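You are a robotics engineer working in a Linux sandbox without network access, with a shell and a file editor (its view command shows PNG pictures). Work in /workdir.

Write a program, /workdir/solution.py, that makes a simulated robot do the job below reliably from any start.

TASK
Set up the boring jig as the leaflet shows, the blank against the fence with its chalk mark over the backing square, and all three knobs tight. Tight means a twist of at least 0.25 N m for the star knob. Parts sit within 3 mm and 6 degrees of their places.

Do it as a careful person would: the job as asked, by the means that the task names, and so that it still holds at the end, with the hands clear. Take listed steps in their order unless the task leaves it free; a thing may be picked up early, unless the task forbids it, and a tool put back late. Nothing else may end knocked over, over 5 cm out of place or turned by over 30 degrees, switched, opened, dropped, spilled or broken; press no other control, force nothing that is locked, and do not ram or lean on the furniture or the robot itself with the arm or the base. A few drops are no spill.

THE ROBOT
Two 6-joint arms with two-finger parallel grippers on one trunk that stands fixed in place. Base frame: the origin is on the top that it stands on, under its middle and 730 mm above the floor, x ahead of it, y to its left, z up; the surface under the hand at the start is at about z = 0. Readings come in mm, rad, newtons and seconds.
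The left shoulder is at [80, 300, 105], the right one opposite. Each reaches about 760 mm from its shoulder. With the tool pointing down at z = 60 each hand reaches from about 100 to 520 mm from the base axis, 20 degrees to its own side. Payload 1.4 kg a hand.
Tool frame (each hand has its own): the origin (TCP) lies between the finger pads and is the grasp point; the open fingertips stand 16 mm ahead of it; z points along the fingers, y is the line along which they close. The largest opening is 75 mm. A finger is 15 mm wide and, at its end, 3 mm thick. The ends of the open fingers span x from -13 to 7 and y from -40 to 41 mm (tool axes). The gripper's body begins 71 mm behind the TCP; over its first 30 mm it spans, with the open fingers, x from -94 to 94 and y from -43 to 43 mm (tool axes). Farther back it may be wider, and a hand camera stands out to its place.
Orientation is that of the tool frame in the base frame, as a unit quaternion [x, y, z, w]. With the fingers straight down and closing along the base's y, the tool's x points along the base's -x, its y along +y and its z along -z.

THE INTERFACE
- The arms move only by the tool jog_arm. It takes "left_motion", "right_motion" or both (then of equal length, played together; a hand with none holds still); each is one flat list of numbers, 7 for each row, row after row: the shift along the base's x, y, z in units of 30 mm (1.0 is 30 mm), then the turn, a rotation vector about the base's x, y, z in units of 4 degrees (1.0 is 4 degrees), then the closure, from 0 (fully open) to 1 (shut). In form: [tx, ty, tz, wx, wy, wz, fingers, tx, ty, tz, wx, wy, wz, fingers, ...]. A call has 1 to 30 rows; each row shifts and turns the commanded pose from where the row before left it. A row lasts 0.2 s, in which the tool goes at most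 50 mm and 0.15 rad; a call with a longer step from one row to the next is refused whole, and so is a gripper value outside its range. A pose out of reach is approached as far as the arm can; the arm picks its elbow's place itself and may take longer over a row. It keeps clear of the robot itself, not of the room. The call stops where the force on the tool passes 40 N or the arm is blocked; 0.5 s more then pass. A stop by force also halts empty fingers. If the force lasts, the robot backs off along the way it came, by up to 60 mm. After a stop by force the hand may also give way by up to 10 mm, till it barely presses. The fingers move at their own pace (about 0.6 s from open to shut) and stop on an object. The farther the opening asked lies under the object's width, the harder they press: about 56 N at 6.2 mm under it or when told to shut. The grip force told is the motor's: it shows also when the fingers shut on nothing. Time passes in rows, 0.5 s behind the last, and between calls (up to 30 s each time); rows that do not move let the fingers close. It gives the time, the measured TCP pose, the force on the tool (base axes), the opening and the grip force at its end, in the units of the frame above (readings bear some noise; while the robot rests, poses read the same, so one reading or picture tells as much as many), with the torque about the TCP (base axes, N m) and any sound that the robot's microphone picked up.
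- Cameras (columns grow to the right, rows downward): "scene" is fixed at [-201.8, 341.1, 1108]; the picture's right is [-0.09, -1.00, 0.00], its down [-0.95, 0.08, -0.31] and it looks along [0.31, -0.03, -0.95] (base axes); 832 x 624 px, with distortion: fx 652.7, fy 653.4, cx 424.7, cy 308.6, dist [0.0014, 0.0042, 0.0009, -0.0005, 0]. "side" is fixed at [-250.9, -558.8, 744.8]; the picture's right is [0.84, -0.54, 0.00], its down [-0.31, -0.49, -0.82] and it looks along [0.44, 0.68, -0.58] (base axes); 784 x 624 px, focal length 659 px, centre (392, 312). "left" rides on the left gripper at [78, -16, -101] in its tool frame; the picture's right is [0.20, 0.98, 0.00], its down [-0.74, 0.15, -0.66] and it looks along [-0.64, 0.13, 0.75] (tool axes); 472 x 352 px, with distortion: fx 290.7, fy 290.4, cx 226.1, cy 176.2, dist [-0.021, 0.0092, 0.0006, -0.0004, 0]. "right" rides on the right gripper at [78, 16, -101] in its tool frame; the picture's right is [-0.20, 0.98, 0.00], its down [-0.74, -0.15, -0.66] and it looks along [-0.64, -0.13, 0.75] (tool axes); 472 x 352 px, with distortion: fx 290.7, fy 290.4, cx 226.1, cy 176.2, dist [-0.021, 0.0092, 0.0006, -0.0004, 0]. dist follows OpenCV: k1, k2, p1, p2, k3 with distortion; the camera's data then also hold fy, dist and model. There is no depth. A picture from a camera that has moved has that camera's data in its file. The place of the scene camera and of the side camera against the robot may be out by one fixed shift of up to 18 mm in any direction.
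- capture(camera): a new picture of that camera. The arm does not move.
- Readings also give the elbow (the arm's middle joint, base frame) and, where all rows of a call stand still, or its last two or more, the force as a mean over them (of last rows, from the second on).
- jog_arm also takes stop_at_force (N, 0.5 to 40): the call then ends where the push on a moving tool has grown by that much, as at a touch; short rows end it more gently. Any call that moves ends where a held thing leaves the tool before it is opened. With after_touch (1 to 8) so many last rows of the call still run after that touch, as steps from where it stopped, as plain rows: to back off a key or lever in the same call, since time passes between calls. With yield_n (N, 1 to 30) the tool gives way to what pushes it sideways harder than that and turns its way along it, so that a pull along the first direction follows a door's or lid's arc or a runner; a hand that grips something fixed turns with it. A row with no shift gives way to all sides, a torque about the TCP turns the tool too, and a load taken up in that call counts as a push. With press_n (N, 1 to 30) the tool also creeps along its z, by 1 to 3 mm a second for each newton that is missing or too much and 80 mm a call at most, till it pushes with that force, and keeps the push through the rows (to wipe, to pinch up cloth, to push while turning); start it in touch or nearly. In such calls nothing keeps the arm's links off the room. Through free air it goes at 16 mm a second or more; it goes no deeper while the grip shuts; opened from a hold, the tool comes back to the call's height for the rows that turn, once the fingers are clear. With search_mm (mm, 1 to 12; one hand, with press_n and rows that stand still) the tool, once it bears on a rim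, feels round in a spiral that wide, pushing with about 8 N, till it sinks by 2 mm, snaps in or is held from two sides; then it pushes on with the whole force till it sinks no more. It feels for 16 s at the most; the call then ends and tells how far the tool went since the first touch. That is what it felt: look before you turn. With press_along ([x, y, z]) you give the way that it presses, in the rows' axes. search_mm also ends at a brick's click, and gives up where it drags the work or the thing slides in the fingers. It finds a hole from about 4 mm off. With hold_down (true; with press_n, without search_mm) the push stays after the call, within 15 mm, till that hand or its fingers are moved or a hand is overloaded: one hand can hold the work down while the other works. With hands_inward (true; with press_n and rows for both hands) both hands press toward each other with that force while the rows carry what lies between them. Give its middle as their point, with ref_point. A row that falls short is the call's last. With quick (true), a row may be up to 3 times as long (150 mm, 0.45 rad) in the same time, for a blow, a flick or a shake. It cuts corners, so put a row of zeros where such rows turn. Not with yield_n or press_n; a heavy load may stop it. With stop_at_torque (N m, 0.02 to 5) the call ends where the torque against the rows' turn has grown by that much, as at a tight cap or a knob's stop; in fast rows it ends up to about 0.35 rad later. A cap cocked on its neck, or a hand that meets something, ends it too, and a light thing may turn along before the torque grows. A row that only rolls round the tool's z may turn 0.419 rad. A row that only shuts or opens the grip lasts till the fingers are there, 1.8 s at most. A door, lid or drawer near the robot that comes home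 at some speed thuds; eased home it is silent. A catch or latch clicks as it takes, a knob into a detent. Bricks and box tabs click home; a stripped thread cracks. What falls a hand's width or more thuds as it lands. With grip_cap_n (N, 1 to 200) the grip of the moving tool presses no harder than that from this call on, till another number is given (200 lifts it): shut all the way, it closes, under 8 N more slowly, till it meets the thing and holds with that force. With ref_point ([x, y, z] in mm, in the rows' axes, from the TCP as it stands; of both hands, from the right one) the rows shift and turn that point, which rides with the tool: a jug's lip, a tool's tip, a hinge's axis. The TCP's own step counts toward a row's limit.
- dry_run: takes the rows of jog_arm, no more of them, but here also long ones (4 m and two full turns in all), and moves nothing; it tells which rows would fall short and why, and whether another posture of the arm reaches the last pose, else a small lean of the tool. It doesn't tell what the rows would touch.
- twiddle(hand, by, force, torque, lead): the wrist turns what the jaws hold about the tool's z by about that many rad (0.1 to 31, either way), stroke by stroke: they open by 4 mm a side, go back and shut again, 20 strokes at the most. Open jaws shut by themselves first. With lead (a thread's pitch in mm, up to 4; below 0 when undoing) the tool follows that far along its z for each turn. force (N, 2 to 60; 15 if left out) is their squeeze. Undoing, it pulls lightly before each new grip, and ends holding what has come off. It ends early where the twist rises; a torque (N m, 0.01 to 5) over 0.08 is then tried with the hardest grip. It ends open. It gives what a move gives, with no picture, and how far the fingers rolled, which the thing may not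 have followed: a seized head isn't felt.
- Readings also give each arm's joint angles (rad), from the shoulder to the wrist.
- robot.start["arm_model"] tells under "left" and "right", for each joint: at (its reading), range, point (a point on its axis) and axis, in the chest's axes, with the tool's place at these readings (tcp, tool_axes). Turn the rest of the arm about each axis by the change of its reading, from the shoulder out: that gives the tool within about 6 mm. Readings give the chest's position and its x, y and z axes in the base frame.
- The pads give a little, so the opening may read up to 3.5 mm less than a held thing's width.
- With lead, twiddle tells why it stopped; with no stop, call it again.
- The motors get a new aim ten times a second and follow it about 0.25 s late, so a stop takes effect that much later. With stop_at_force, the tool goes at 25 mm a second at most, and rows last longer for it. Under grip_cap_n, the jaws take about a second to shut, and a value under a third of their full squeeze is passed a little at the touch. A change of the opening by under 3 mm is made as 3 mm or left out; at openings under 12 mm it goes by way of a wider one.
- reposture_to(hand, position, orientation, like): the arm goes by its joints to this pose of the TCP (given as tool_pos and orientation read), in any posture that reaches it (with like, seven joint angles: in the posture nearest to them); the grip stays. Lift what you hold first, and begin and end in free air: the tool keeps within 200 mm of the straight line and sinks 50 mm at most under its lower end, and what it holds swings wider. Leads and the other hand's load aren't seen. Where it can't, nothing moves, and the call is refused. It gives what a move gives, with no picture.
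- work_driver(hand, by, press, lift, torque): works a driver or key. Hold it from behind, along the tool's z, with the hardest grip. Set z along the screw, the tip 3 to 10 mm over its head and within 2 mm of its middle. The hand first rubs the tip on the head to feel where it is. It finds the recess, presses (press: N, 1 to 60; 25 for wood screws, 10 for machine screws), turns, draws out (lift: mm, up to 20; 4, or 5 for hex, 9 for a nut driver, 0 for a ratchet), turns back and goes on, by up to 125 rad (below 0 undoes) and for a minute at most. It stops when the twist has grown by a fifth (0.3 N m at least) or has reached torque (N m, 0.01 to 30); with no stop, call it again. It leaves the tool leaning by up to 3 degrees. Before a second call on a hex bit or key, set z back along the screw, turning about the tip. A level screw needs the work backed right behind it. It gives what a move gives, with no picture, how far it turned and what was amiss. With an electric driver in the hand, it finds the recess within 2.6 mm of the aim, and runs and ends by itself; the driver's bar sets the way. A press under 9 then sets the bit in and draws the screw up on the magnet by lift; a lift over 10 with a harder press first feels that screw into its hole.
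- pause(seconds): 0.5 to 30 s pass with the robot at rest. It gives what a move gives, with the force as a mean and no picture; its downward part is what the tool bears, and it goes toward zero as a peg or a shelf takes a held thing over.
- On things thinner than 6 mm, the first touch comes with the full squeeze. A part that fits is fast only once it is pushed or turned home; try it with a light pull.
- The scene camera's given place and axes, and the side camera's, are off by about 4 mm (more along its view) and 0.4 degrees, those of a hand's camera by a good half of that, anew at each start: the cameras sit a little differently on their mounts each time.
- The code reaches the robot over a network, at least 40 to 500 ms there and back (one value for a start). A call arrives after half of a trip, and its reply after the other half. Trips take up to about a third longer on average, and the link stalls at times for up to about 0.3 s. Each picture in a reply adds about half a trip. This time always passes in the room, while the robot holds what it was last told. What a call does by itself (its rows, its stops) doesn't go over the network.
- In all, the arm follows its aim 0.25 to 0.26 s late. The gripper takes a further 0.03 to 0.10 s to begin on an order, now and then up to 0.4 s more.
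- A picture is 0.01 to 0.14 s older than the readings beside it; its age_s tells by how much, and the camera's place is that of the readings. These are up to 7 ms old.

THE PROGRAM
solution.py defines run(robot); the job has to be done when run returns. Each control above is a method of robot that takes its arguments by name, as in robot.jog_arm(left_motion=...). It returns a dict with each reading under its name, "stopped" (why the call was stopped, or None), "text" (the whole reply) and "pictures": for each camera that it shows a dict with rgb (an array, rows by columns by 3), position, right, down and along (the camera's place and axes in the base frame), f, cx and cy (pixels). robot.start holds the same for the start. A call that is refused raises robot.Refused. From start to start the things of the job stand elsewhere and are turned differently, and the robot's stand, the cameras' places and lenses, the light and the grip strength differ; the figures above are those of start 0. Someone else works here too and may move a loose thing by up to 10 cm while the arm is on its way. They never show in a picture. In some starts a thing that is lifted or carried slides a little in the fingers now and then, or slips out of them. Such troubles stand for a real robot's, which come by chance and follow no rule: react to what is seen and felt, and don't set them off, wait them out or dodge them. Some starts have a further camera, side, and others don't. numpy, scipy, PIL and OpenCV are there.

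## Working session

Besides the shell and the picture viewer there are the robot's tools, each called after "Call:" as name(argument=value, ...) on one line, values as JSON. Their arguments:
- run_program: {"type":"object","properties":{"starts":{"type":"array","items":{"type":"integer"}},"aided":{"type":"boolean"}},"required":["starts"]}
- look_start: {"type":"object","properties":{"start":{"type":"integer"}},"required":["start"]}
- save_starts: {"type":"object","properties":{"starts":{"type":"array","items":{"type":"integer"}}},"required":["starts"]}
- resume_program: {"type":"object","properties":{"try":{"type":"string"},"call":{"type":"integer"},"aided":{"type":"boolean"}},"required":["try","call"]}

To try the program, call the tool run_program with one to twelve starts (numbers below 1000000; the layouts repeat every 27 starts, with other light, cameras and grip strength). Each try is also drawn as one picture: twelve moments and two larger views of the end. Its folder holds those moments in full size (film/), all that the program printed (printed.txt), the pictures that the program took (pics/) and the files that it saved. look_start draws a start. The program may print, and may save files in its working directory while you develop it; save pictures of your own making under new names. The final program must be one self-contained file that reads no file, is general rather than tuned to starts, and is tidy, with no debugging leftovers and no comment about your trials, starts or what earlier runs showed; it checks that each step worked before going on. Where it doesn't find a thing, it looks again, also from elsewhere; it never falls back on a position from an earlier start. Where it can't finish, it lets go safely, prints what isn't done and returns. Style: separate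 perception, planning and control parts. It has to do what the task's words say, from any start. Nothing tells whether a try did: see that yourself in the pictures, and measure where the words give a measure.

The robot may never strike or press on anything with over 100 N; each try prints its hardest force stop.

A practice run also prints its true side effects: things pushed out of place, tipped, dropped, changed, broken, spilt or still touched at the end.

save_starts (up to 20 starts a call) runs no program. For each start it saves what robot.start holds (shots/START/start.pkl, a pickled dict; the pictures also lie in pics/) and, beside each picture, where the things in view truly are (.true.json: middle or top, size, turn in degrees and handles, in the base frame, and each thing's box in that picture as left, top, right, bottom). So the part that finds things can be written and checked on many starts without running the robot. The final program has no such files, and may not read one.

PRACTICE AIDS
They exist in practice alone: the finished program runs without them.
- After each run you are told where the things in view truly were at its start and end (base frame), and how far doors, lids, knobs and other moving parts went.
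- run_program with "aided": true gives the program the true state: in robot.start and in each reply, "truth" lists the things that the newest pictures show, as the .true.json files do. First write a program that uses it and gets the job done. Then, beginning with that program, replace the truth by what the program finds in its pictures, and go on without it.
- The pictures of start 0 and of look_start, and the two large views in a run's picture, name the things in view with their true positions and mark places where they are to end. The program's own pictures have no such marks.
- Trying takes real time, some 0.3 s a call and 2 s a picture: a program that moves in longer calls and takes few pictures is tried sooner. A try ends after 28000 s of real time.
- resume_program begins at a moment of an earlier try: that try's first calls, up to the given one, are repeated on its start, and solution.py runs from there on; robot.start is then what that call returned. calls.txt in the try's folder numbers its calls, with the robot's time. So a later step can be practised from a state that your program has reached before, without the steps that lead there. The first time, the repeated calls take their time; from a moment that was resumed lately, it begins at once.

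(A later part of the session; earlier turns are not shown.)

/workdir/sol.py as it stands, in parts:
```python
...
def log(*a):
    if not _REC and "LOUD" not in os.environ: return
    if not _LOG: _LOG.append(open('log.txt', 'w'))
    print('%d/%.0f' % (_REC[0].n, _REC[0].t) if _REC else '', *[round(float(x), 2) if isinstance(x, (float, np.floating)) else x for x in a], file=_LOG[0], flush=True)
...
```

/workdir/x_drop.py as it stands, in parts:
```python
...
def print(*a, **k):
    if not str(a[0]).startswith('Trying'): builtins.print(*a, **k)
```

Call:
run_program(starts=[3,4,8,9,12,14,15,22,24,2])

```text
start 3: the program ran to its end; ended at 231 s after 103 calls; force stops 0; side effects: none; picture: runs/033_start3/film.png
truly, at the start (base frame, mm): backing square middle [228.0, 183.0, 6.0], turned 49.0 degrees; beech fence middle [439.0, 396.0, 15.0], turned -88.0 degrees; washer middle [333.0, 726.0, 25.0], turned -92.0 degrees; stop pin middle [146.0, 607.0, 18.0], turned 28.0 degrees; washer middle [283.0, 728.0, 25.0], turned -92.0 degrees; stop pin middle [107.0, 726.0, 18.0], turned 156.0 degrees; opener blank middle [239.0, 77.0, 11.0], turned -168.0 degrees; heel block middle [116.0, 525.0, 13.0], turned -15.0 degrees; clamp bar middle [474.0, 186.0, 7.0], turned -171.0 degrees; star knob middle [424.0, 777.0, 12.0], turned -156.0 degrees; star knob middle [468.0, 673.0, 12.0], turned -65.0 degrees; star knob middle [336.0, 681.0, 27.0], turned 178.0 degrees; cross screw middle [463.0, -242.0, 24.0], turned -90.0 degrees; thumb nut middle [463.0, -353.0, 23.0], turned -90.0 degrees; oak backboard middle [318.0, -350.0, 41.0], turned -90.0 degrees; screw block middle [463.0, -220.0, 11.0], turned -90.0 degrees
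truly, at the end (base frame, mm): backing square middle [288.0, 480.0, 32.0], turned 90.0 degrees; beech fence middle [310.0, 443.0, 58.0], turned -90.0 degrees; washer middle [333.0, 726.0, 25.0], turned -92.0 degrees; stop pin middle [146.0, 607.0, 18.0], turned 28.0 degrees; washer middle [283.0, 728.0, 25.0], turned -92.0 degrees; stop pin middle [107.0, 726.0, 18.0], turned 156.0 degrees; opener blank middle [239.0, 77.0, 11.0], turned -168.0 degrees; heel block middle [116.0, 525.0, 13.0], turned -15.0 degrees; clamp bar middle [474.0, 186.0, 7.0], turned -171.0 degrees; star knob middle [424.0, 777.0, 12.0], turned -156.0 degrees; star knob middle [468.0, 673.0, 12.0], turned -65.0 degrees; star knob middle [336.0, 681.0, 27.0], turned 178.0 degrees; cross screw middle [463.0, -242.0, 24.0], turned -90.0 degrees; thumb nut middle [463.0, -353.0, 23.0], turned -90.0 degrees; oak backboard middle [318.0, -350.0, 41.0], turned -90.0 degrees; screw block middle [463.0, -220.0, 11.0], turned -90.0 degrees
FAILED fence the fence is not where it was
The jig is set up.

start 4: the program ran to its end; ended at 3212 s after 1000 calls; force stops 0; side effects: none; picture: runs/033_start4/film.png
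truly, at the start (base frame, mm): backing square middle [145.0, -103.0, 6.0], turned -134.0 degrees; beech fence middle [408.0, 181.0, 15.0], turned -90.0 degrees; washer middle [333.0, 441.0, 25.0], turned -85.0 degrees; stop pin middle [104.0, 117.0, 18.0], turned 71.0 degrees; washer middle [284.0, 436.0, 25.0], turned -85.0 degrees; stop pin middle [129.0, 461.0, 18.0], turned 135.0 degrees; opener blank middle [274.0, -133.0, 11.0], turned -33.0 degrees; heel block middle [352.0, -225.0, 13.0], turned -9.0 degrees; clamp bar middle [415.0, -38.0, 7.0], turned 7.0 degrees; star knob middle [470.0, 449.0, 12.0], turned 177.0 degrees; star knob middle [391.0, 421.0, 27.0], turned 52.0 degrees; star knob middle [305.0, 353.0, 27.0], turned -73.0 degrees; cross screwdriver middle [338.0, -325.0, 15.0], turned 0.0 degrees; knob board middle [344.0, 410.0, 14.0], turned -85.0 degrees; jig base middle [278.0, 150.0, 41.0], turned -90.0 degrees; cast opener middle [258.0, -415.0, 17.0], turned 0.0 degrees
truly, at the end (base frame, mm): backing square middle [289.0, 179.0, 32.0], turned 0.0 degrees; beech fence middle [333.0, 149.0, 53.0], turned -90.0 degrees; washer middle [332.0, 264.0, 73.0], turned -114.0 degrees; stop pin middle [172.0, 146.0, 10.0], turned 157.0 degrees; stop pin middle [289.0, 220.0, 40.0], turned 45.0 degrees; opener blank middle [290.0, 141.0, 49.0], turned -90.0 degrees; heel block middle [634.0, -319.0, 18.0], turned -36.0 degrees; clamp bar middle [243.0, 114.0, 65.0], turned -90.0 degrees; star knob middle [332.0, 264.0, 89.0], turned 61.0 degrees; star knob middle [399.0, 105.0, 15.0], turned -51.0 degrees; star knob middle [332.0, 34.0, 89.0], turned 120.0 degrees; stop holder middle [208.0, 385.0, 10.0], turned -90.0 degrees; cast opener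 middle [258.0, -415.0, 17.0], turned 0.0 degrees; knob board middle [344.0, 409.0, 14.0], turned -85.0 degrees; cross screwdriver middle [338.0, -325.0, 15.0], turned 0.0 degrees; oak backboard middle [318.0, -650.0, 41.0], turned -90.0 degrees
FAILED right washer no washer is to be seen
FAILED right stop pin no grasp reaches the stop pin
FAILED heel block no heel block is to be seen
FAILED clamp star knob no grasp reaches the star knob
The jig is set up.

start 8: the program ran to its end; ended at 2009 s after 802 calls; force stops 0; side effects: none; picture: runs/033_start8/film.png
truly, at the start (base frame, mm): backing square middle [210.0, -255.0, 6.0], turned -68.0 degrees; beech fence middle [457.0, -110.0, 15.0], turned -92.0 degrees; washer middle [319.0, 227.0, 25.0], turned -82.0 degrees; stop pin middle [141.0, 56.0, 18.0], turned -75.0 degrees; washer middle [269.0, 220.0, 25.0], turned -82.0 degrees; stop pin middle [140.0, -3.0, 18.0], turned -118.0 degrees; opener blank middle [215.0, -388.0, 11.0], turned 124.0 degrees; heel block middle [371.0, -330.0, 13.0], turned -137.0 degrees; clamp bar middle [85.0, -84.0, 7.0], turned 140.0 degrees; star knob middle [466.0, 238.0, 12.0], turned -60.0 degrees; star knob middle [467.0, 159.0, 12.0], turned -47.0 degrees; star knob middle [328.0, 163.0, 27.0], turned -82.0 degrees; knob board middle [331.0, 196.0, 14.0], turned -82.0 degrees; stop holder middle [208.0, 185.0, 10.0], turned -90.0 degrees; jig leaflet middle [602.0, -151.0, 133.0], turned -91.0 degrees; cross screwdriver middle [338.0, -525.0, 15.0], turned 0.0 degrees
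truly, at the end (base frame, mm): backing square middle [288.0, -20.0, 32.0], turned -90.0 degrees; beech fence middle [332.0, -51.0, 53.0], turned -90.0 degrees; washer middle [331.0, 65.0, 70.0], turned -113.0 degrees; stop pin middle [288.0, 21.0, 40.0], turned -56.0 degrees; washer middle [334.0, 113.0, 2.0], turned -170.0 degrees; stop pin middle [-76.0, -207.0, 10.0], turned 21.0 degrees; opener blank middle [289.0, -55.0, 49.0], turned -90.0 degrees; heel block middle [209.0, -85.0, 47.0], turned -90.0 degrees; clamp bar middle [242.0, -85.0, 67.0], turned -90.0 degrees; star knob middle [331.0, 65.0, 89.0], turned -179.0 degrees; star knob middle [243.0, -85.0, 92.0], turned -119.0 degrees; star knob middle [301.0, 121.0, 21.0], turned -87.0 degrees; cross screwdriver middle [338.0, -525.0, 15.0], turned 0.0 degrees; knob board middle [331.0, 196.0, 14.0], turned -82.0 degrees; cast opener middle [258.0, -615.0, 17.0], turned 0.0 degrees; stop holder middle [208.0, 185.0, 10.0], turned -90.0 degrees
FAILED right washer the washer is not where it was
FAILED right star knob the star knob is not under the hand
FAILED right stop pin no stop pin is to be seen
The jig is set up.

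start 9: the program ran to its end; ended at 1573 s after 692 calls; force stops 0; side effects: none; picture: runs/033_start9/film.png
truly, at the start (base frame, mm): backing square middle [7.0, -146.0, 6.0], turned -93.0 degrees; beech fence middle [430.0, -70.0, 15.0], turned -98.0 degrees; washer middle [348.0, 235.0, 25.0], turned -94.0 degrees; stop pin middle [517.0, 251.0, 18.0], turned -57.0 degrees; washer middle [298.0, 239.0, 25.0], turned -94.0 degrees; stop pin middle [358.0, 341.0, 18.0], turned -14.0 degrees; opener blank middle [309.0, -308.0, 11.0], turned 16.0 degrees; heel block middle [81.0, -56.0, 13.0], turned 171.0 degrees; clamp bar middle [260.0, -425.0, 7.0], turned 47.0 degrees; star knob middle [422.0, 230.0, 27.0], turned 101.0 degrees; star knob middle [444.0, 158.0, 14.0], turned 66.0 degrees; star knob middle [302.0, 165.0, 27.0], turned 22.0 degrees; knob board middle [354.0, 203.0, 14.0], turned -94.0 degrees; stop holder middle [208.0, 185.0, 10.0], turned -90.0 degrees; cross screwdriver middle [338.0, -525.0, 15.0], turned 0.0 degrees; jig base middle [278.0, -50.0, 41.0], turned -90.0 degrees
truly, at the end (base frame, mm): backing square middle [288.0, -20.0, 32.0], turned 0.0 degrees; beech fence middle [331.0, -49.0, 53.0], turned -90.0 degrees; washer middle [353.0, 151.0, 17.0], turned -109.0 degrees; stop pin middle [288.0, -131.0, 40.0], turned 55.0 degrees; washer middle [331.0, 65.0, 70.0], turned -123.0 degrees; stop pin middle [288.0, 21.0, 40.0], turned -83.0 degrees; opener blank middle [288.0, -56.0, 49.0], turned -90.0 degrees; heel block middle [209.0, -85.0, 47.0], turned 90.0 degrees; clamp bar middle [244.0, -141.0, 52.0], turned 6.0 degrees; star knob middle [332.0, -165.0, 89.0], turned -53.0 degrees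; star knob middle [243.0, -85.0, 92.0], turned 121.0 degrees; star knob middle [331.0, 65.0, 89.0], turned -59.0 degrees; cross screwdriver middle [338.0, -525.0, 15.0], turned 0.0 degrees; cast opener middle [258.0, -615.0, 17.0], turned 0.0 degrees; knob board middle [353.0, 202.0, 14.0], turned -94.0 degrees; stop holder middle [207.0, 189.0, 10.0], turned -92.0 degrees
FAILED right washer no grasp reaches the washer
FAILED clamp bar the clamp bar is not where it was
The jig is set up.

start 12: the program ran to its end; ended at 2835 s after 1106 calls; force stops 0; side effects: none; picture: runs/033_start12/film.png
truly, at the start (base frame, mm): backing square middle [104.0, 86.0, 6.0], turned 21.0 degrees; beech fence middle [423.0, 250.0, 15.0], turned -90.0 degrees; washer middle [335.0, 527.0, 25.0], turned -90.0 degrees; stop pin middle [481.0, 288.0, 18.0], turned 86.0 degrees; washer middle [285.0, 527.0, 25.0], turned -90.0 degrees; stop pin middle [281.0, 604.0, 18.0], turned 111.0 degrees; opener blank middle [174.0, -65.0, 11.0], turned -14.0 degrees; heel block middle [366.0, -25.0, 13.0], turned -144.0 degrees; clamp bar middle [313.0, -133.0, 7.0], turned -100.0 degrees; star knob middle [484.0, 522.0, 12.0], turned 124.0 degrees; star knob middle [464.0, 446.0, 12.0], turned -141.0 degrees; star knob middle [289.0, 468.0, 27.0], turned -113.0 degrees; cross screwdriver middle [338.0, -225.0, 15.0], turned 0.0 degrees; stop holder middle [208.0, 485.0, 10.0], turned -90.0 degrees; screw block middle [463.0, -420.0, 11.0], turned -90.0 degrees; cast opener middle [258.0, -315.0, 17.0], turned 0.0 degrees
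truly, at the end (base frame, mm): backing square middle [289.0, 280.0, 32.0], turned 90.0 degrees; beech fence middle [332.0, 250.0, 53.0], turned -90.0 degrees; stop pin middle [288.0, 170.0, 40.0], turned 11.0 degrees; washer middle [342.0, 353.0, 72.0], turned -122.0 degrees; stop pin middle [288.0, 321.0, 40.0], turned 52.0 degrees; opener blank middle [235.0, 57.0, 11.0], turned 16.0 degrees; heel block middle [209.0, 215.0, 47.0], turned 90.0 degrees; clamp bar middle [243.0, 215.0, 65.0], turned 90.0 degrees; star knob middle [264.0, 265.0, 50.0], turned 13.0 degrees; star knob middle [332.0, 135.0, 89.0], turned 1.0 degrees; star knob middle [332.0, 365.0, 89.0], turned 122.0 degrees; stop holder middle [208.0, 485.0, 10.0], turned -90.0 degrees; cast opener middle [258.0, -315.0, 17.0], turned 0.0 degrees; oak backboard middle [318.0, -550.0, 41.0], turned -90.0 degrees; knob board middle [343.0, 495.0, 14.0], turned -90.0 degrees; jig base middle [278.0, 250.0, 41.0], turned -90.0 degrees
FAILED right washer no washer is to be seen
FAILED blank the blank has moved
FAILED clamp star knob no grasp reaches the star knob
The jig is set up.

start 14: the program ran to its end; ended at 2184 s after 939 calls; force stops 0; side effects: none; picture: runs/033_start14/film.png
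truly, at the start (base frame, mm): backing square middle [28.0, -135.0, 6.0], turned 160.0 degrees; beech fence middle [362.0, 2.0, 15.0], turned -91.0 degrees; washer middle [280.0, 278.0, 25.0], turned -84.0 degrees; stop pin middle [30.0, 128.0, 18.0], turned -93.0 degrees; washer middle [231.0, 273.0, 25.0], turned -84.0 degrees; stop pin middle [48.0, -65.0, 18.0], turned 76.0 degrees; opener blank middle [279.0, -271.0, 11.0], turned -4.0 degrees; heel block middle [416.0, -70.0, 13.0], turned -85.0 degrees; clamp bar middle [440.0, -310.0, 7.0], turned 40.0 degrees; star knob middle [351.0, 362.0, 12.0], turned 112.0 degrees; star knob middle [394.0, 215.0, 13.0], turned -8.0 degrees; star knob middle [249.0, 201.0, 27.0], turned 99.0 degrees; knob board middle [292.0, 247.0, 14.0], turned -84.0 degrees; cross screwdriver middle [288.0, -475.0, 15.0], turned 0.0 degrees; stop holder middle [158.0, 235.0, 10.0], turned -90.0 degrees; jig leaflet middle [569.0, 3.0, 133.0], turned -91.0 degrees
truly, at the end (base frame, mm): backing square middle [238.0, 30.0, 32.0], turned 180.0 degrees; beech fence middle [281.0, 1.0, 53.0], turned -90.0 degrees; washer middle [281.0, 115.0, 70.0], turned -114.0 degrees; stop pin middle [238.0, 71.0, 40.0], turned 176.0 degrees; washer middle [279.0, 179.0, 10.0], turned -115.0 degrees; stop pin middle [14.0, -72.0, 10.0], turned 101.0 degrees; opener blank middle [238.0, -6.0, 49.0], turned -90.0 degrees; heel block middle [159.0, -35.0, 47.0], turned 90.0 degrees; clamp bar middle [193.0, -36.0, 67.0], turned -90.0 degrees; star knob middle [281.0, -115.0, 89.0], turned -119.0 degrees; star knob middle [281.0, 115.0, 89.0], turned -119.0 degrees; star knob middle [193.0, -35.0, 92.0], turned -59.0 degrees; cross screwdriver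 middle [288.0, -475.0, 15.0], turned 0.0 degrees; cast opener middle [208.0, -565.0, 17.0], turned 0.0 degrees; stop holder middle [158.0, 235.0, 10.0], turned -90.0 degrees; knob board middle [292.0, 247.0, 14.0], turned -84.0 degrees
FAILED right washer no washer is to be seen
FAILED right stop pin no grasp reaches the stop pin
The jig is set up.

start 15: the program ran to its end; ended at 1468 s after 805 calls; force stops 0; side effects: none; picture: runs/033_start15/film.png
truly, at the start (base frame, mm): backing square middle [145.0, -77.0, 6.0], turned 12.0 degrees; beech fence middle [451.0, 219.0, 15.0], turned -85.0 degrees; washer middle [350.0, 487.0, 25.0], turned -85.0 degrees; stop pin middle [26.0, 479.0, 18.0], turned -97.0 degrees; washer middle [300.0, 483.0, 25.0], turned -85.0 degrees; stop pin middle [493.0, 440.0, 18.0], turned -2.0 degrees; opener blank middle [209.0, -180.0, 11.0], turned -17.0 degrees; heel block middle [126.0, 123.0, 13.0], turned -117.0 degrees; clamp bar middle [432.0, 13.0, 7.0], turned -145.0 degrees; star knob middle [396.0, 534.0, 14.0], turned 177.0 degrees; star knob middle [439.0, 458.0, 27.0], turned -172.0 degrees; star knob middle [355.0, 424.0, 27.0], turned -85.0 degrees; cross screwdriver middle [338.0, -275.0, 15.0], turned 0.0 degrees; cast opener middle [258.0, -365.0, 17.0], turned 0.0 degrees; cross screw middle [463.0, -448.0, 24.0], turned -90.0 degrees; screw block middle [463.0, -470.0, 11.0], turned -90.0 degrees
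truly, at the end (base frame, mm): backing square middle [288.0, 230.0, 32.0], turned 90.0 degrees; beech fence middle [331.0, 200.0, 53.0], turned -90.0 degrees; washer middle [331.0, 315.0, 70.0], turned -114.0 degrees; stop pin middle [288.0, 119.0, 40.0], turned 5.0 degrees; washer middle [331.0, 85.0, 70.0], turned 174.0 degrees; stop pin middle [288.0, 271.0, 40.0], turned -32.0 degrees; opener blank middle [288.0, 195.0, 49.0], turned -90.0 degrees; heel block middle [209.0, 165.0, 47.0], turned -90.0 degrees; clamp bar middle [242.0, 165.0, 67.0], turned -90.0 degrees; star knob middle [405.0, 260.0, 12.0], turned 75.0 degrees; star knob middle [331.0, 85.0, 89.0], turned 61.0 degrees; star knob middle [331.0, 315.0, 89.0], turned -179.0 degrees; stop holder middle [208.0, 435.0, 10.0], turned -90.0 degrees; cast opener middle [258.0, -365.0, 17.0], turned 0.0 degrees; knob board middle [360.0, 456.0, 14.0], turned -85.0 degrees; oak backboard middle [318.0, -600.0, 41.0], turned -90.0 degrees
FAILED clamp star knob no grasp reaches the star knob
The jig is set up.

start 22: the program ran to its end; ended at 1298 s after 644 calls; force stops 2, the hardest at 56 N; side effects: none; picture: runs/033_start22/film.png
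truly, at the start (base frame, mm): backing square middle [73.0, 77.0, 6.0], turned -107.0 degrees; beech fence middle [423.0, 150.0, 15.0], turned -90.0 degrees; washer middle [326.0, 459.0, 25.0], turned -84.0 degrees; stop pin middle [149.0, 241.0, 18.0], turned 167.0 degrees; washer middle [276.0, 454.0, 25.0], turned -84.0 degrees; stop pin middle [149.0, 104.0, 18.0], turned -170.0 degrees; opener blank middle [304.0, -139.0, 11.0], turned 138.0 degrees; heel block middle [111.0, -125.0, 13.0], turned 10.0 degrees; clamp bar middle [403.0, -104.0, 7.0], turned 3.0 degrees; star knob middle [470.0, 475.0, 12.0], turned 68.0 degrees; star knob middle [450.0, 401.0, 12.0], turned 52.0 degrees; star knob middle [333.0, 396.0, 27.0], turned -84.0 degrees; cross screwdriver middle [338.0, -325.0, 15.0], turned 0.0 degrees; knob board middle [337.0, 428.0, 14.0], turned -84.0 degrees; jig base middle [278.0, 150.0, 41.0], turned -90.0 degrees; cast opener middle [258.0, -415.0, 17.0], turned 0.0 degrees
truly, at the end (base frame, mm): backing square middle [192.0, 96.0, 44.0], turned -54.0 degrees; beech fence middle [332.0, 150.0, 53.0], turned 90.0 degrees; washer middle [332.0, 265.0, 70.0], turned -129.0 degrees; stop pin middle [288.0, 221.0, 40.0], turned 109.0 degrees; washer middle [332.0, 35.0, 70.0], turned -6.0 degrees; stop pin middle [161.0, 96.0, 10.0], turned -32.0 degrees; opener blank middle [289.0, 143.0, 49.0], turned -90.0 degrees; heel block middle [240.0, 35.0, 51.0], turned 65.0 degrees; clamp bar middle [243.0, 114.0, 65.0], turned 90.0 degrees; star knob middle [332.0, 265.0, 89.0], turned 1.0 degrees; star knob middle [458.0, 465.0, 12.0], turned 176.0 degrees; star knob middle [332.0, 35.0, 89.0], turned 61.0 degrees; cast opener middle [258.0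, -415.0, 17.0], turned 0.0 degrees; stop holder middle [208.0, 385.0, 10.0], turned -90.0 degrees; knob board middle [337.0, 428.0, 14.0], turned -84.0 degrees; cross screwdriver middle [338.0, -325.0, 15.0], turned 0.0 degrees
FAILED backing square no grasp reaches the backing square
FAILED right stop pin the stop pin is not where it was
FAILED heel block no grasp reaches the heel block
FAILED clamp star knob no grasp reaches the star knob
The jig is set up.

start 24: the program ran to its end; ended at 2092 s after 878 calls; force stops 0; side effects: none; picture: runs/033_start24/film.png
truly, at the start (base frame, mm): backing square middle [60.0, 129.0, 6.0], turned 26.0 degrees; beech fence middle [420.0, 370.0, 15.0], turned -94.0 degrees; washer middle [371.0, 671.0, 25.0], turned -107.0 degrees; stop pin middle [102.0, 486.0, 18.0], turned -144.0 degrees; washer middle [323.0, 686.0, 25.0], turned -107.0 degrees; stop pin middle [15.0, 573.0, 18.0], turned 12.0 degrees; opener blank middle [360.0, 50.0, 11.0], turned -30.0 degrees; heel block middle [419.0, 155.0, 13.0], turned 101.0 degrees; clamp bar middle [262.0, 166.0, 7.0], turned -92.0 degrees; star knob middle [437.0, 694.0, 14.0], turned 164.0 degrees; star knob middle [435.0, 615.0, 27.0], turned 93.0 degrees; star knob middle [310.0, 595.0, 27.0], turned 177.0 degrees; cross screw middle [463.0, -298.0, 24.0], turned -90.0 degrees; cross screw middle [463.0, -342.0, 24.0], turned -90.0 degrees; screw block middle [463.0, -320.0, 11.0], turned -90.0 degrees; jig base middle [278.0, 350.0, 41.0], turned -90.0 degrees
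truly, at the end (base frame, mm): 
FAILED right star knob no grasp reaches the star knob
FAILED blank no blank is to be seen
FAILED clamp bar no grasp reaches the clamp bar
FAILED clamp star knob no grasp reaches the star knob
The jig is set up.

start 2: the program ran to its end; ended at 277 s after 118 calls; force stops 0; side effects: none; picture: runs/033_start2/film.png
truly, at the start (base frame, mm): backing square middle [101.0, 163.0, 6.0], turned -95.0 degrees; beech fence middle [441.0, 340.0, 15.0], turned -90.0 degrees; washer middle [372.0, 624.0, 25.0], turned -79.0 degrees; stop pin middle [195.0, 752.0, 18.0], turned 61.0 degrees; washer middle [323.0, 615.0, 25.0], turned -79.0 degrees; stop pin middle [175.0, 682.0, 18.0], turned 148.0 degrees; opener blank middle [159.0, -35.0, 11.0], turned -122.0 degrees; heel block middle [266.0, 137.0, 13.0], turned -104.0 degrees; clamp bar middle [356.0, 128.0, 7.0], turned 158.0 degrees; star knob middle [472.0, 642.0, 14.0], turned -102.0 degrees; star knob middle [443.0, 572.0, 27.0], turned -79.0 degrees; star knob middle [384.0, 561.0, 27.0], turned -79.0 degrees; stop holder middle [208.0, 585.0, 10.0], turned -90.0 degrees; cross screw middle [463.0, -298.0, 24.0], turned -90.0 degrees; cross screw middle [463.0, -342.0, 24.0], turned -90.0 degrees; screw block middle [463.0, -320.0, 11.0], turned -90.0 degrees
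truly, at the end (base frame, mm): backing square middle [288.0, 380.0, 32.0], turned 0.0 degrees; beech fence middle [307.0, 346.0, 58.0], turned -89.0 degrees; washer middle [372.0, 624.0, 25.0], turned -79.0 degrees; stop pin middle [195.0, 752.0, 18.0], turned 61.0 degrees; washer middle [323.0, 615.0, 25.0], turned -79.0 degrees; stop pin middle [175.0, 682.0, 18.0], turned 148.0 degrees; opener blank middle [159.0, -35.0, 11.0], turned -122.0 degrees; heel block middle [266.0, 137.0, 13.0], turned -104.0 degrees; clamp bar middle [356.0, 128.0, 7.0], turned 158.0 degrees; star knob middle [472.0, 642.0, 14.0], turned -102.0 degrees; star knob middle [443.0, 572.0, 27.0], turned -79.0 degrees; star knob middle [384.0, 561.0, 27.0], turned -79.0 degrees; cross screw middle [463.0, -298.0, 24.0], turned -90.0 degrees; cross screw middle [463.0, -342.0, 24.0], turned -90.0 degrees; screw block middle [463.0, -320.0, 11.0], turned -90.0 degrees; thumb nut middle [463.0, -453.0, 23.0], turned -90.0 degrees
FAILED fence the fence is not where it was
The jig is set up.
```

```bash
cd /workdir; cat > t_drop.py <<'E'
import glob,re,sys
for f in sorted(glob.glob('runs/%s_*/log.txt'%sys.argv[1])):
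    steps=[]
    for l in open(f):
        if ' STEP ' in l: steps.append([l.split()[0].split('/')[0]+' '+l.split('STEP')[1].strip(),'',[],False])
        elif not steps: continue
        elif ' DROP ' in l: steps[-1][1]=l.split()[0].split('/')[0]+' '+l[l.index('['):].strip()
        elif 'TROUBLE' in l and 'slipped' not in l: steps[-1][2].append(l.split('/')[0]+':'+re.sub('the |is ','',l.split('TROUBLE')[1].strip())[-22:])
        elif 'FAILED' in l: steps[-1][3]=True
    for s in steps:
        if s[3] or (len(s[2])>1 and len(sys.argv)>2): print(f[9:-8],'FAIL' if s[3] else 'ok',s[0],'| drop',s[1],'|',' '.join(s[2]))
E
python3 t_drop.py 033 all
```

```text
start12 ok 109 left washer | drop 120 [332.64 367.73  93.34] | 155:washer not in its seat 159:asher not where it was 163:asher not where it was
start12 FAIL 269 right washer | drop  | 332:no washer to be seen 396:no washer to be seen 461:no washer to be seen 524:no washer to be seen 587:no washer to be seen
start12 FAIL 975 blank | drop 992 [238.13  70.24 120.75] | 1002:blank not where it was 1011:blank not under hand 1015:blank not where it was 1023:blank has moved
start12 FAIL 1075 clamp star knob | drop 1090 [336.92 187.47 147.58] | 1098:rasp reaches star knob 1100:rasp reaches star knob 1102:rasp reaches star knob 1104:rasp reaches star knob
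start14 FAIL 185 right washer | drop  | 189:asher not where it was 246:no washer to be seen 305:no washer to be seen 367:no washer to be seen 425:no washer to be seen
start14 FAIL 593 right stop pin | drop  | 598:grasp reaches stop pin 603:grasp reaches stop pin 608:grasp reaches stop pin 614:grasp reaches stop pin 619:grasp reaches stop pin
start14 ok 830 clamp star knob | drop 853 [238.46   0.94 133.51] | 838:ar knob not under hand 842:ar knob not under hand 865:ar knob not under hand
start15 ok 535 heel block | drop 545 [207.84 163.59  63.82] | 558:ow can; nothing moved) 562:l block not under hand
start15 FAIL 793 clamp star knob | drop  | 795:rasp reaches star knob 797:rasp reaches star knob 799:rasp reaches star knob 801:rasp reaches star knob 803:rasp reaches star knob
start2 FAIL 69 fence | drop 79 [328.3  348.93 101.61] | 88:ow can; nothing moved) 92:fence not where it was 99:fence not where it was 109:fence not where it was 116:fence not where it was
start22 FAIL 23 backing square | drop 36 [180.91  92.77 106.1 ] | 44:reaches backing square 46:reaches backing square 48:reaches backing square 50:reaches backing square
start22 ok 292 left stop pin | drop 308 [203.92 258.47 114.89] | 318:top pin not under hand 322:top pin not under hand
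start22 FAIL 351 right stop pin | drop  | 355:top pin not under hand 359:top pin not under hand 363:top pin not under hand 381:hing on their way down 387:p pin not where it was
start22 FAIL 387 heel block | drop 402 [207.5   51.2   73.68] | 391:re no free way for arm 459:asp reaches heel block 480:asp reaches heel block 501:asp reaches heel block
start22 FAIL 633 clamp star knob | drop  | 635:rasp reaches star knob 637:rasp reaches star knob 639:rasp reaches star knob 641:rasp reaches star knob 643:rasp reaches star knob
start24 FAIL 341 right star knob | drop 354 [294.8  487.76 134.08] | 389:rasp reaches star knob 391:rasp reaches star knob 393:rasp reaches star knob 395:rasp reaches star knob
start24 FAIL 648 blank | drop 660 [350.23 225.05 104.26] | 670:blank not under hand 674:blank not where it was 750:no blank to be seen 806:no blank to be seen
start24 FAIL 806 clamp bar | drop 820 [260.19 167.06 103.83] | 830:p bar not where it was 854:rasp reaches clamp bar 862:amp bar not under hand 866:rasp reaches clamp bar
start24 FAIL 866 clamp star knob | drop  | 868:rasp reaches star knob 870:rasp reaches star knob 872:rasp reaches star knob 874:rasp reaches star knob 876:rasp reaches star knob
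start3 FAIL 63 fence | drop 83 [329.45 445.93 101.2 ] | 67:fence not under hand 72:fence has moved 92:ow can; nothing moved) 97:fence not under hand 101:fence not where it was
start4 FAIL 166 right washer | drop  | 170:asher not where it was 251:no washer to be seen 313:no washer to be seen 375:no washer to be seen 438:no washer to be seen
start4 FAIL 573 right stop pin | drop 598 [159.65 144.85  35.97] | 606:grasp reaches stop pin 608:grasp reaches stop pin 610:grasp reaches stop pin 612:grasp reaches stop pin
start4 FAIL 612 heel block | drop 623 [ 359.1 -164.5  144.6] | 633:block not where it was 693: heel block to be seen 755: heel block to be seen 817: heel block to be seen
start4 FAIL 959 clamp star knob | drop 987 [404.4  136.53 113.26] | 963: knob not where it was 995:rasp reaches star knob 997:rasp reaches star knob 999:rasp reaches star knob
start8 FAIL 208 right washer | drop  | 212:washer not under hand 216:asher not where it was 222:asher not where it was 228:asher not where it was 234:asher not where it was
start8 FAIL 280 right star knob | drop 290 [305.01 115.1  113.17] | 300: knob not where it was 306:ar knob not under hand 311:re no free way for arm 315:ar knob not under hand
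start8 FAIL 366 right stop pin | drop 411 [206.21 -72.93 117.05] | 421:p pin not where it was 473:no stop pin to be seen 526:no stop pin to be seen 580:no stop pin to be seen
start9 FAIL 205 right washer | drop  | 219:hing on their way down 223:o grasp reaches washer 225:o grasp reaches washer 227:o grasp reaches washer 229:o grasp reaches washer
start9 FAIL 583 clamp bar | drop 594 [ 292.08 -165.57  132.13] | 604:clamp bar has moved 608:p bar not where it was 617:amp bar not under hand 621:p bar not where it was
```

```bash
cd /workdir; ls; wc -l src/*.py
```

```text
build.py
cal1.pkl
cal1.py
cal2.pkl
cal2.py
cal3.py
cal4.py
col1.py
det_scene_0.pkl
det_scene_20.pkl
dev_tail.py
dim.pkl
e1.py
e2.py
e25.py
e3.py
e4.py
e5.py
e6.py
ed.py
fin1.py
fin2.py
fn.sh
gr1.py
kin.py
m.py
mont.py
o1.txt
o2.txt
pics
pl_a.txt
pl_b.txt
runs
s.sh
shots
sol.py
solution.py
src
src_022
src_023
src_024
src_025
src_030
src_031
src_033
start0
sv_a.txt
sv_b.txt
t1.py
t_aw.py
t_b.py
t_bl.py
t_cal.py
t_cal2.py
t_cal3.py
t_cal4.py
t_cal5.py
t_cal6.py
t_ck.py
t_col.py
t_col2.py
t_det.py
t_det2.py
t_dim.py
t_dim2.py
t_drop.py
t_dry.py
t_dry2.py
t_e1.py
t_edge.py
t_fine.py
t_g.py
t_h.py
t_h2.py
t_h3.py
t_k1.py
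t_leaf.py
t_nb.py
t_o.py
t_p1.py
t_p2.py
t_p3.py
t_p4.py
t_p5.py
t_p6.py
t_p7.py
t_pin.py
t_plan.py
t_q.py
t_rng.py
t_rob.py
t_s.py
t_scene.py
t_sl.py
t_st.py
t_sv.py
t_tb.py
t_tq.py
t_tr.py
t_tri.py
t_trim.py
t_v.py
t_w.py
t_w2.py
t_w3.py
t_z.py
t_z2.py
top.txt
v
vis.py
x1.py
x2.py
x3.py
x30.py
x31.py
x32.py
x4.py
x5.py
x_drop.py
    15 src/0_head.py
   148 src/1_geometry.py
   108 src/2_robot.py
   205 src/3_things.py
   182 src/4_vision.py
   199 src/5_search.py
   111 src/6_calibration.py
   358 src/7_eyes.py
   579 src/8_planning.py
   221 src/9_arm.py
   483 src/A_skills.py
   182 src/B_job.py
  2791 total
```

```bash
cd /workdir; cat src/B_job.py
```

```text
# ======================================================================================
# Control: the job
# ======================================================================================

class Job:
    """Works through the leaflet."""
    ATTEMPTS = 7
    SPOTS = ((-190, 0), (-190, -170), (-190, 170), (0, 260), (190, 260), (160, 0), (0, 0), (0, -280), (160, -280),
             (-190, -340), (-190, 340), (0, 420))  # about the base

    def __init__(self, robot):
        self.hands = Hands(robot)
        self.world, self.eyes, self.planner = self.hands.world, self.hands.eyes, self.hands.planner
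        self.steps = leaflet_steps()
        self.parts = {}  # by step, the part that was last brought to it
        self.done = 0

    def first_views(self):
        """The views of the fixed cameras that show the base; if none does, the arms are moved out of their way."""
        eyes, world = self.eyes, self.world
        for inward in (None, False, True):
            for arm in self.hands.arms if inward is not None else ():
                self.hands.park(arm, inward)
            views = []
            for camera in eyes.fixed_cameras:
                view = eyes.fixed_view(camera, self.hands.robot.start["pictures"][camera] if inward is None else None)
                seen = eyes.base_in(view, world.base and world.base.T)
                if seen is not None:
                    if world.base is None:
                        world.set_base(levelled(seen, BASE_HEIGHT))
                    eyes.register(camera, view, seen)
                    views.append(view)
            if views:
                return views
        raise Trouble("the base is not to be seen")

    def survey(self):
        """Finds the base, the leaflet and all parts, and calibrates the nearer arm."""
        eyes, world = self.eyes, self.world
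        views = self.first_views()
        eyes.find_leaflet(views)
        for view in views:
            eyes.scan(view, eyes.missing())
        arm = min(self.hands.arms, key=lambda arm: np.linalg.norm(shoulder(arm.sign) - world.base.T[:3, 3] - (0, 60, 0)))
        self.persist(self.hands.prepare, arm)
        for view, _, _ in itertools.islice(self.outlooks(), len(views)):
            eyes.scan(view, STOCK)
        self.search([kind for kind in STOCK if kind is not HOLDER])
        log('survey', [(t.kind.name[-5:], *t.T[:3, 3].astype(int).tolist(), round(float(t.merit), 2)) for t in world.things], [k.name for k in eyes.missing()])  #DEV

    def outlooks(self):
        """Views in which to seek, as (view, middle, radius).

        The fixed cameras come first. Then the hands look at what was glimpsed, at what no view has shown yet, and all round.
        """
        base, blind = self.world.base.T[:3, 3], self.world.bare_places()
        for inward in (False, True):
            for arm in self.hands.arms:
                if abs(shoulder(arm.sign)[1] - base[1]) < 520:
                    with contextlib.suppress(Trouble):
                        self.hands.park(arm, inward)
            for camera in self.eyes.corrections:
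                view = self.eyes.fixed_view(camera)
                blind = self.eyes.unseen(view, blind)
                yield view, None, (310, 480)
        hints = self.eyes.hints()
        spots = [base + (*spot, -BASE_HEIGHT) for spot in self.SPOTS]
        for looks in itertools.count():
            crowding = (np.linalg.norm(blind[:, None] - blind, axis=2) < 70).sum(1)
            if not hints and len(blind) and looks < 14:
                place = blind[crowding.argmax()]
            elif hints or spots:
                place = (hints or spots).pop(0)
            else:
                return
            blind = blind[np.linalg.norm(blind - place, axis=1) > 40]
            with contextlib.suppress(Trouble):
                for view in itertools.islice(self.hands.views_of(place), 1):
                    near = np.abs(blind - place).max(1) < 130
                    blind = np.vstack([blind[~near], self.eyes.unseen(view, blind[near])])
                    yield view, place, 150

    def search(self, kinds):
        """Looks from one place after another until none of the kinds is missing."""
        def lacking():
            return [kind for kind in self.eyes.missing() if kind in kinds]

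        self.eyes.glimpses.clear()
        for view, middle, radius in self.outlooks() if lacking() else ():
            self.eyes.scan(view, self.eyes.missing(), middle, radius)
            self.eyes.scan(view, lacking(), middle, radius, thorough=True)
            snap(view, 'search', [(t.kind.shape, t.T) for t in self.world.things])  #DEV
            log('  search', [kind.name for kind in lacking()])  #DEV
            if not lacking():
                return

    def choose(self, kind):
        """The loose thing of a kind that promises the least trouble."""
        if not self.world.loose(kind):
            self.search([kind])
        if not self.world.loose(kind):
            raise Trouble(f"no {kind.name} is to be seen")
        thing = max(self.world.loose(kind), key=lambda thing: thing.T[2, 2] + thing.merit / 10 - 0.4 * thing.attempts)
        thing.attempts += 1
        return thing

    def bring(self, step):
        """Takes a part to its seat, by way of pushes and stopovers if one grasp does not do; gives the arm that did it."""
        hands = self.hands
        thing = self.parts[step] = self.choose(step.kind)
        for _ in range(8):
            hands.inspect(thing)
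            move = self.planner.next_move(thing, step) or self.planner.haul(thing)
            if move is None:
                raise Trouble(f"no grasp reaches the {step.kind.name}")
            log(' plan', move.arm.side, *((move.grasp.pitch, move.cost, move.opening, move.step is step, move.depth, move.stop[:3, 3]) if isinstance(move, Plan) else ('haul', move.shift)))  #DEV
            if hands.prepare(move.arm):
                continue
            if isinstance(move, Push):
                hands.push(thing, move)
                continue
            hands.carry(thing, move, to_seat=move.step is step)
            if thing.seat is not None:
                return move.arm
        raise Trouble(f"the {step.kind.name} does not get to its place")

    def fit(self, step):
        """Does what is left of a step, and checks it by the twist of a knob or else by sight."""
        part = self.parts.get(step)
        if step.kind is BLANK and part and part.seat is None and in_place(part.T, self.world.base.T @ step.seat, 14, 8):
            part.seat = inverse(self.world.base.T) @ levelled(part.T, BASE_HEIGHT + step.seat[2, 3])
        arm = self.bring(step) if part is None or part.seat is None else self.planner.nearest_arm(part)
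        part = self.parts[step]
        if step.kind is KNOB:
            self.hands.tighten(part, step.seat)
        elif step.kind is BLANK:
            self.hands.push_home(part, step.seat)
        else:
            self.hands.check(arm, part)

    def persist(self, action, subject):
        """Does something, anew after a trouble."""
        for attempts_left in reversed(range(self.ATTEMPTS)):
            try:
                return action(subject)
            except Trouble as trouble:
                log('TROUBLE', trouble)  #DEV
                if not attempts_left:
                    raise
                print(f"Trying again: {trouble}.")

    def work(self):
        if self.world.base is None:  #DEV
            self.survey()  #DEV
        #FINAL self.survey()
        for step in self.steps[self.done:]:
            if self.done in (SKIP(self) if callable(SKIP) else SKIP):  #DEV
                self.done += 1  #DEV
                continue  #DEV
            checkpoint(self.hands, done=self.done)  #DEV
            log('STEP', step.name)  #DEV
            self.planner.shunned.clear()
            self.persist(self.fit, step)
            self.done += 1

    def clear_hands(self):
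        for arm in self.hands.arms:
            with contextlib.suppress(Trouble):
                self.hands.open_wide(arm)
                if arm.model.calibrated:
                    self.hands.park(arm)


def run(robot):
    job = Job(robot)
    try:
        job.work()
        print("The jig is set up.")
    except Trouble as trouble:
        print(f"Stopped: {trouble}. Not done: {', '.join(step.name for step in job.steps[job.done:])}.")
    finally:
        job.clear_hands()
```

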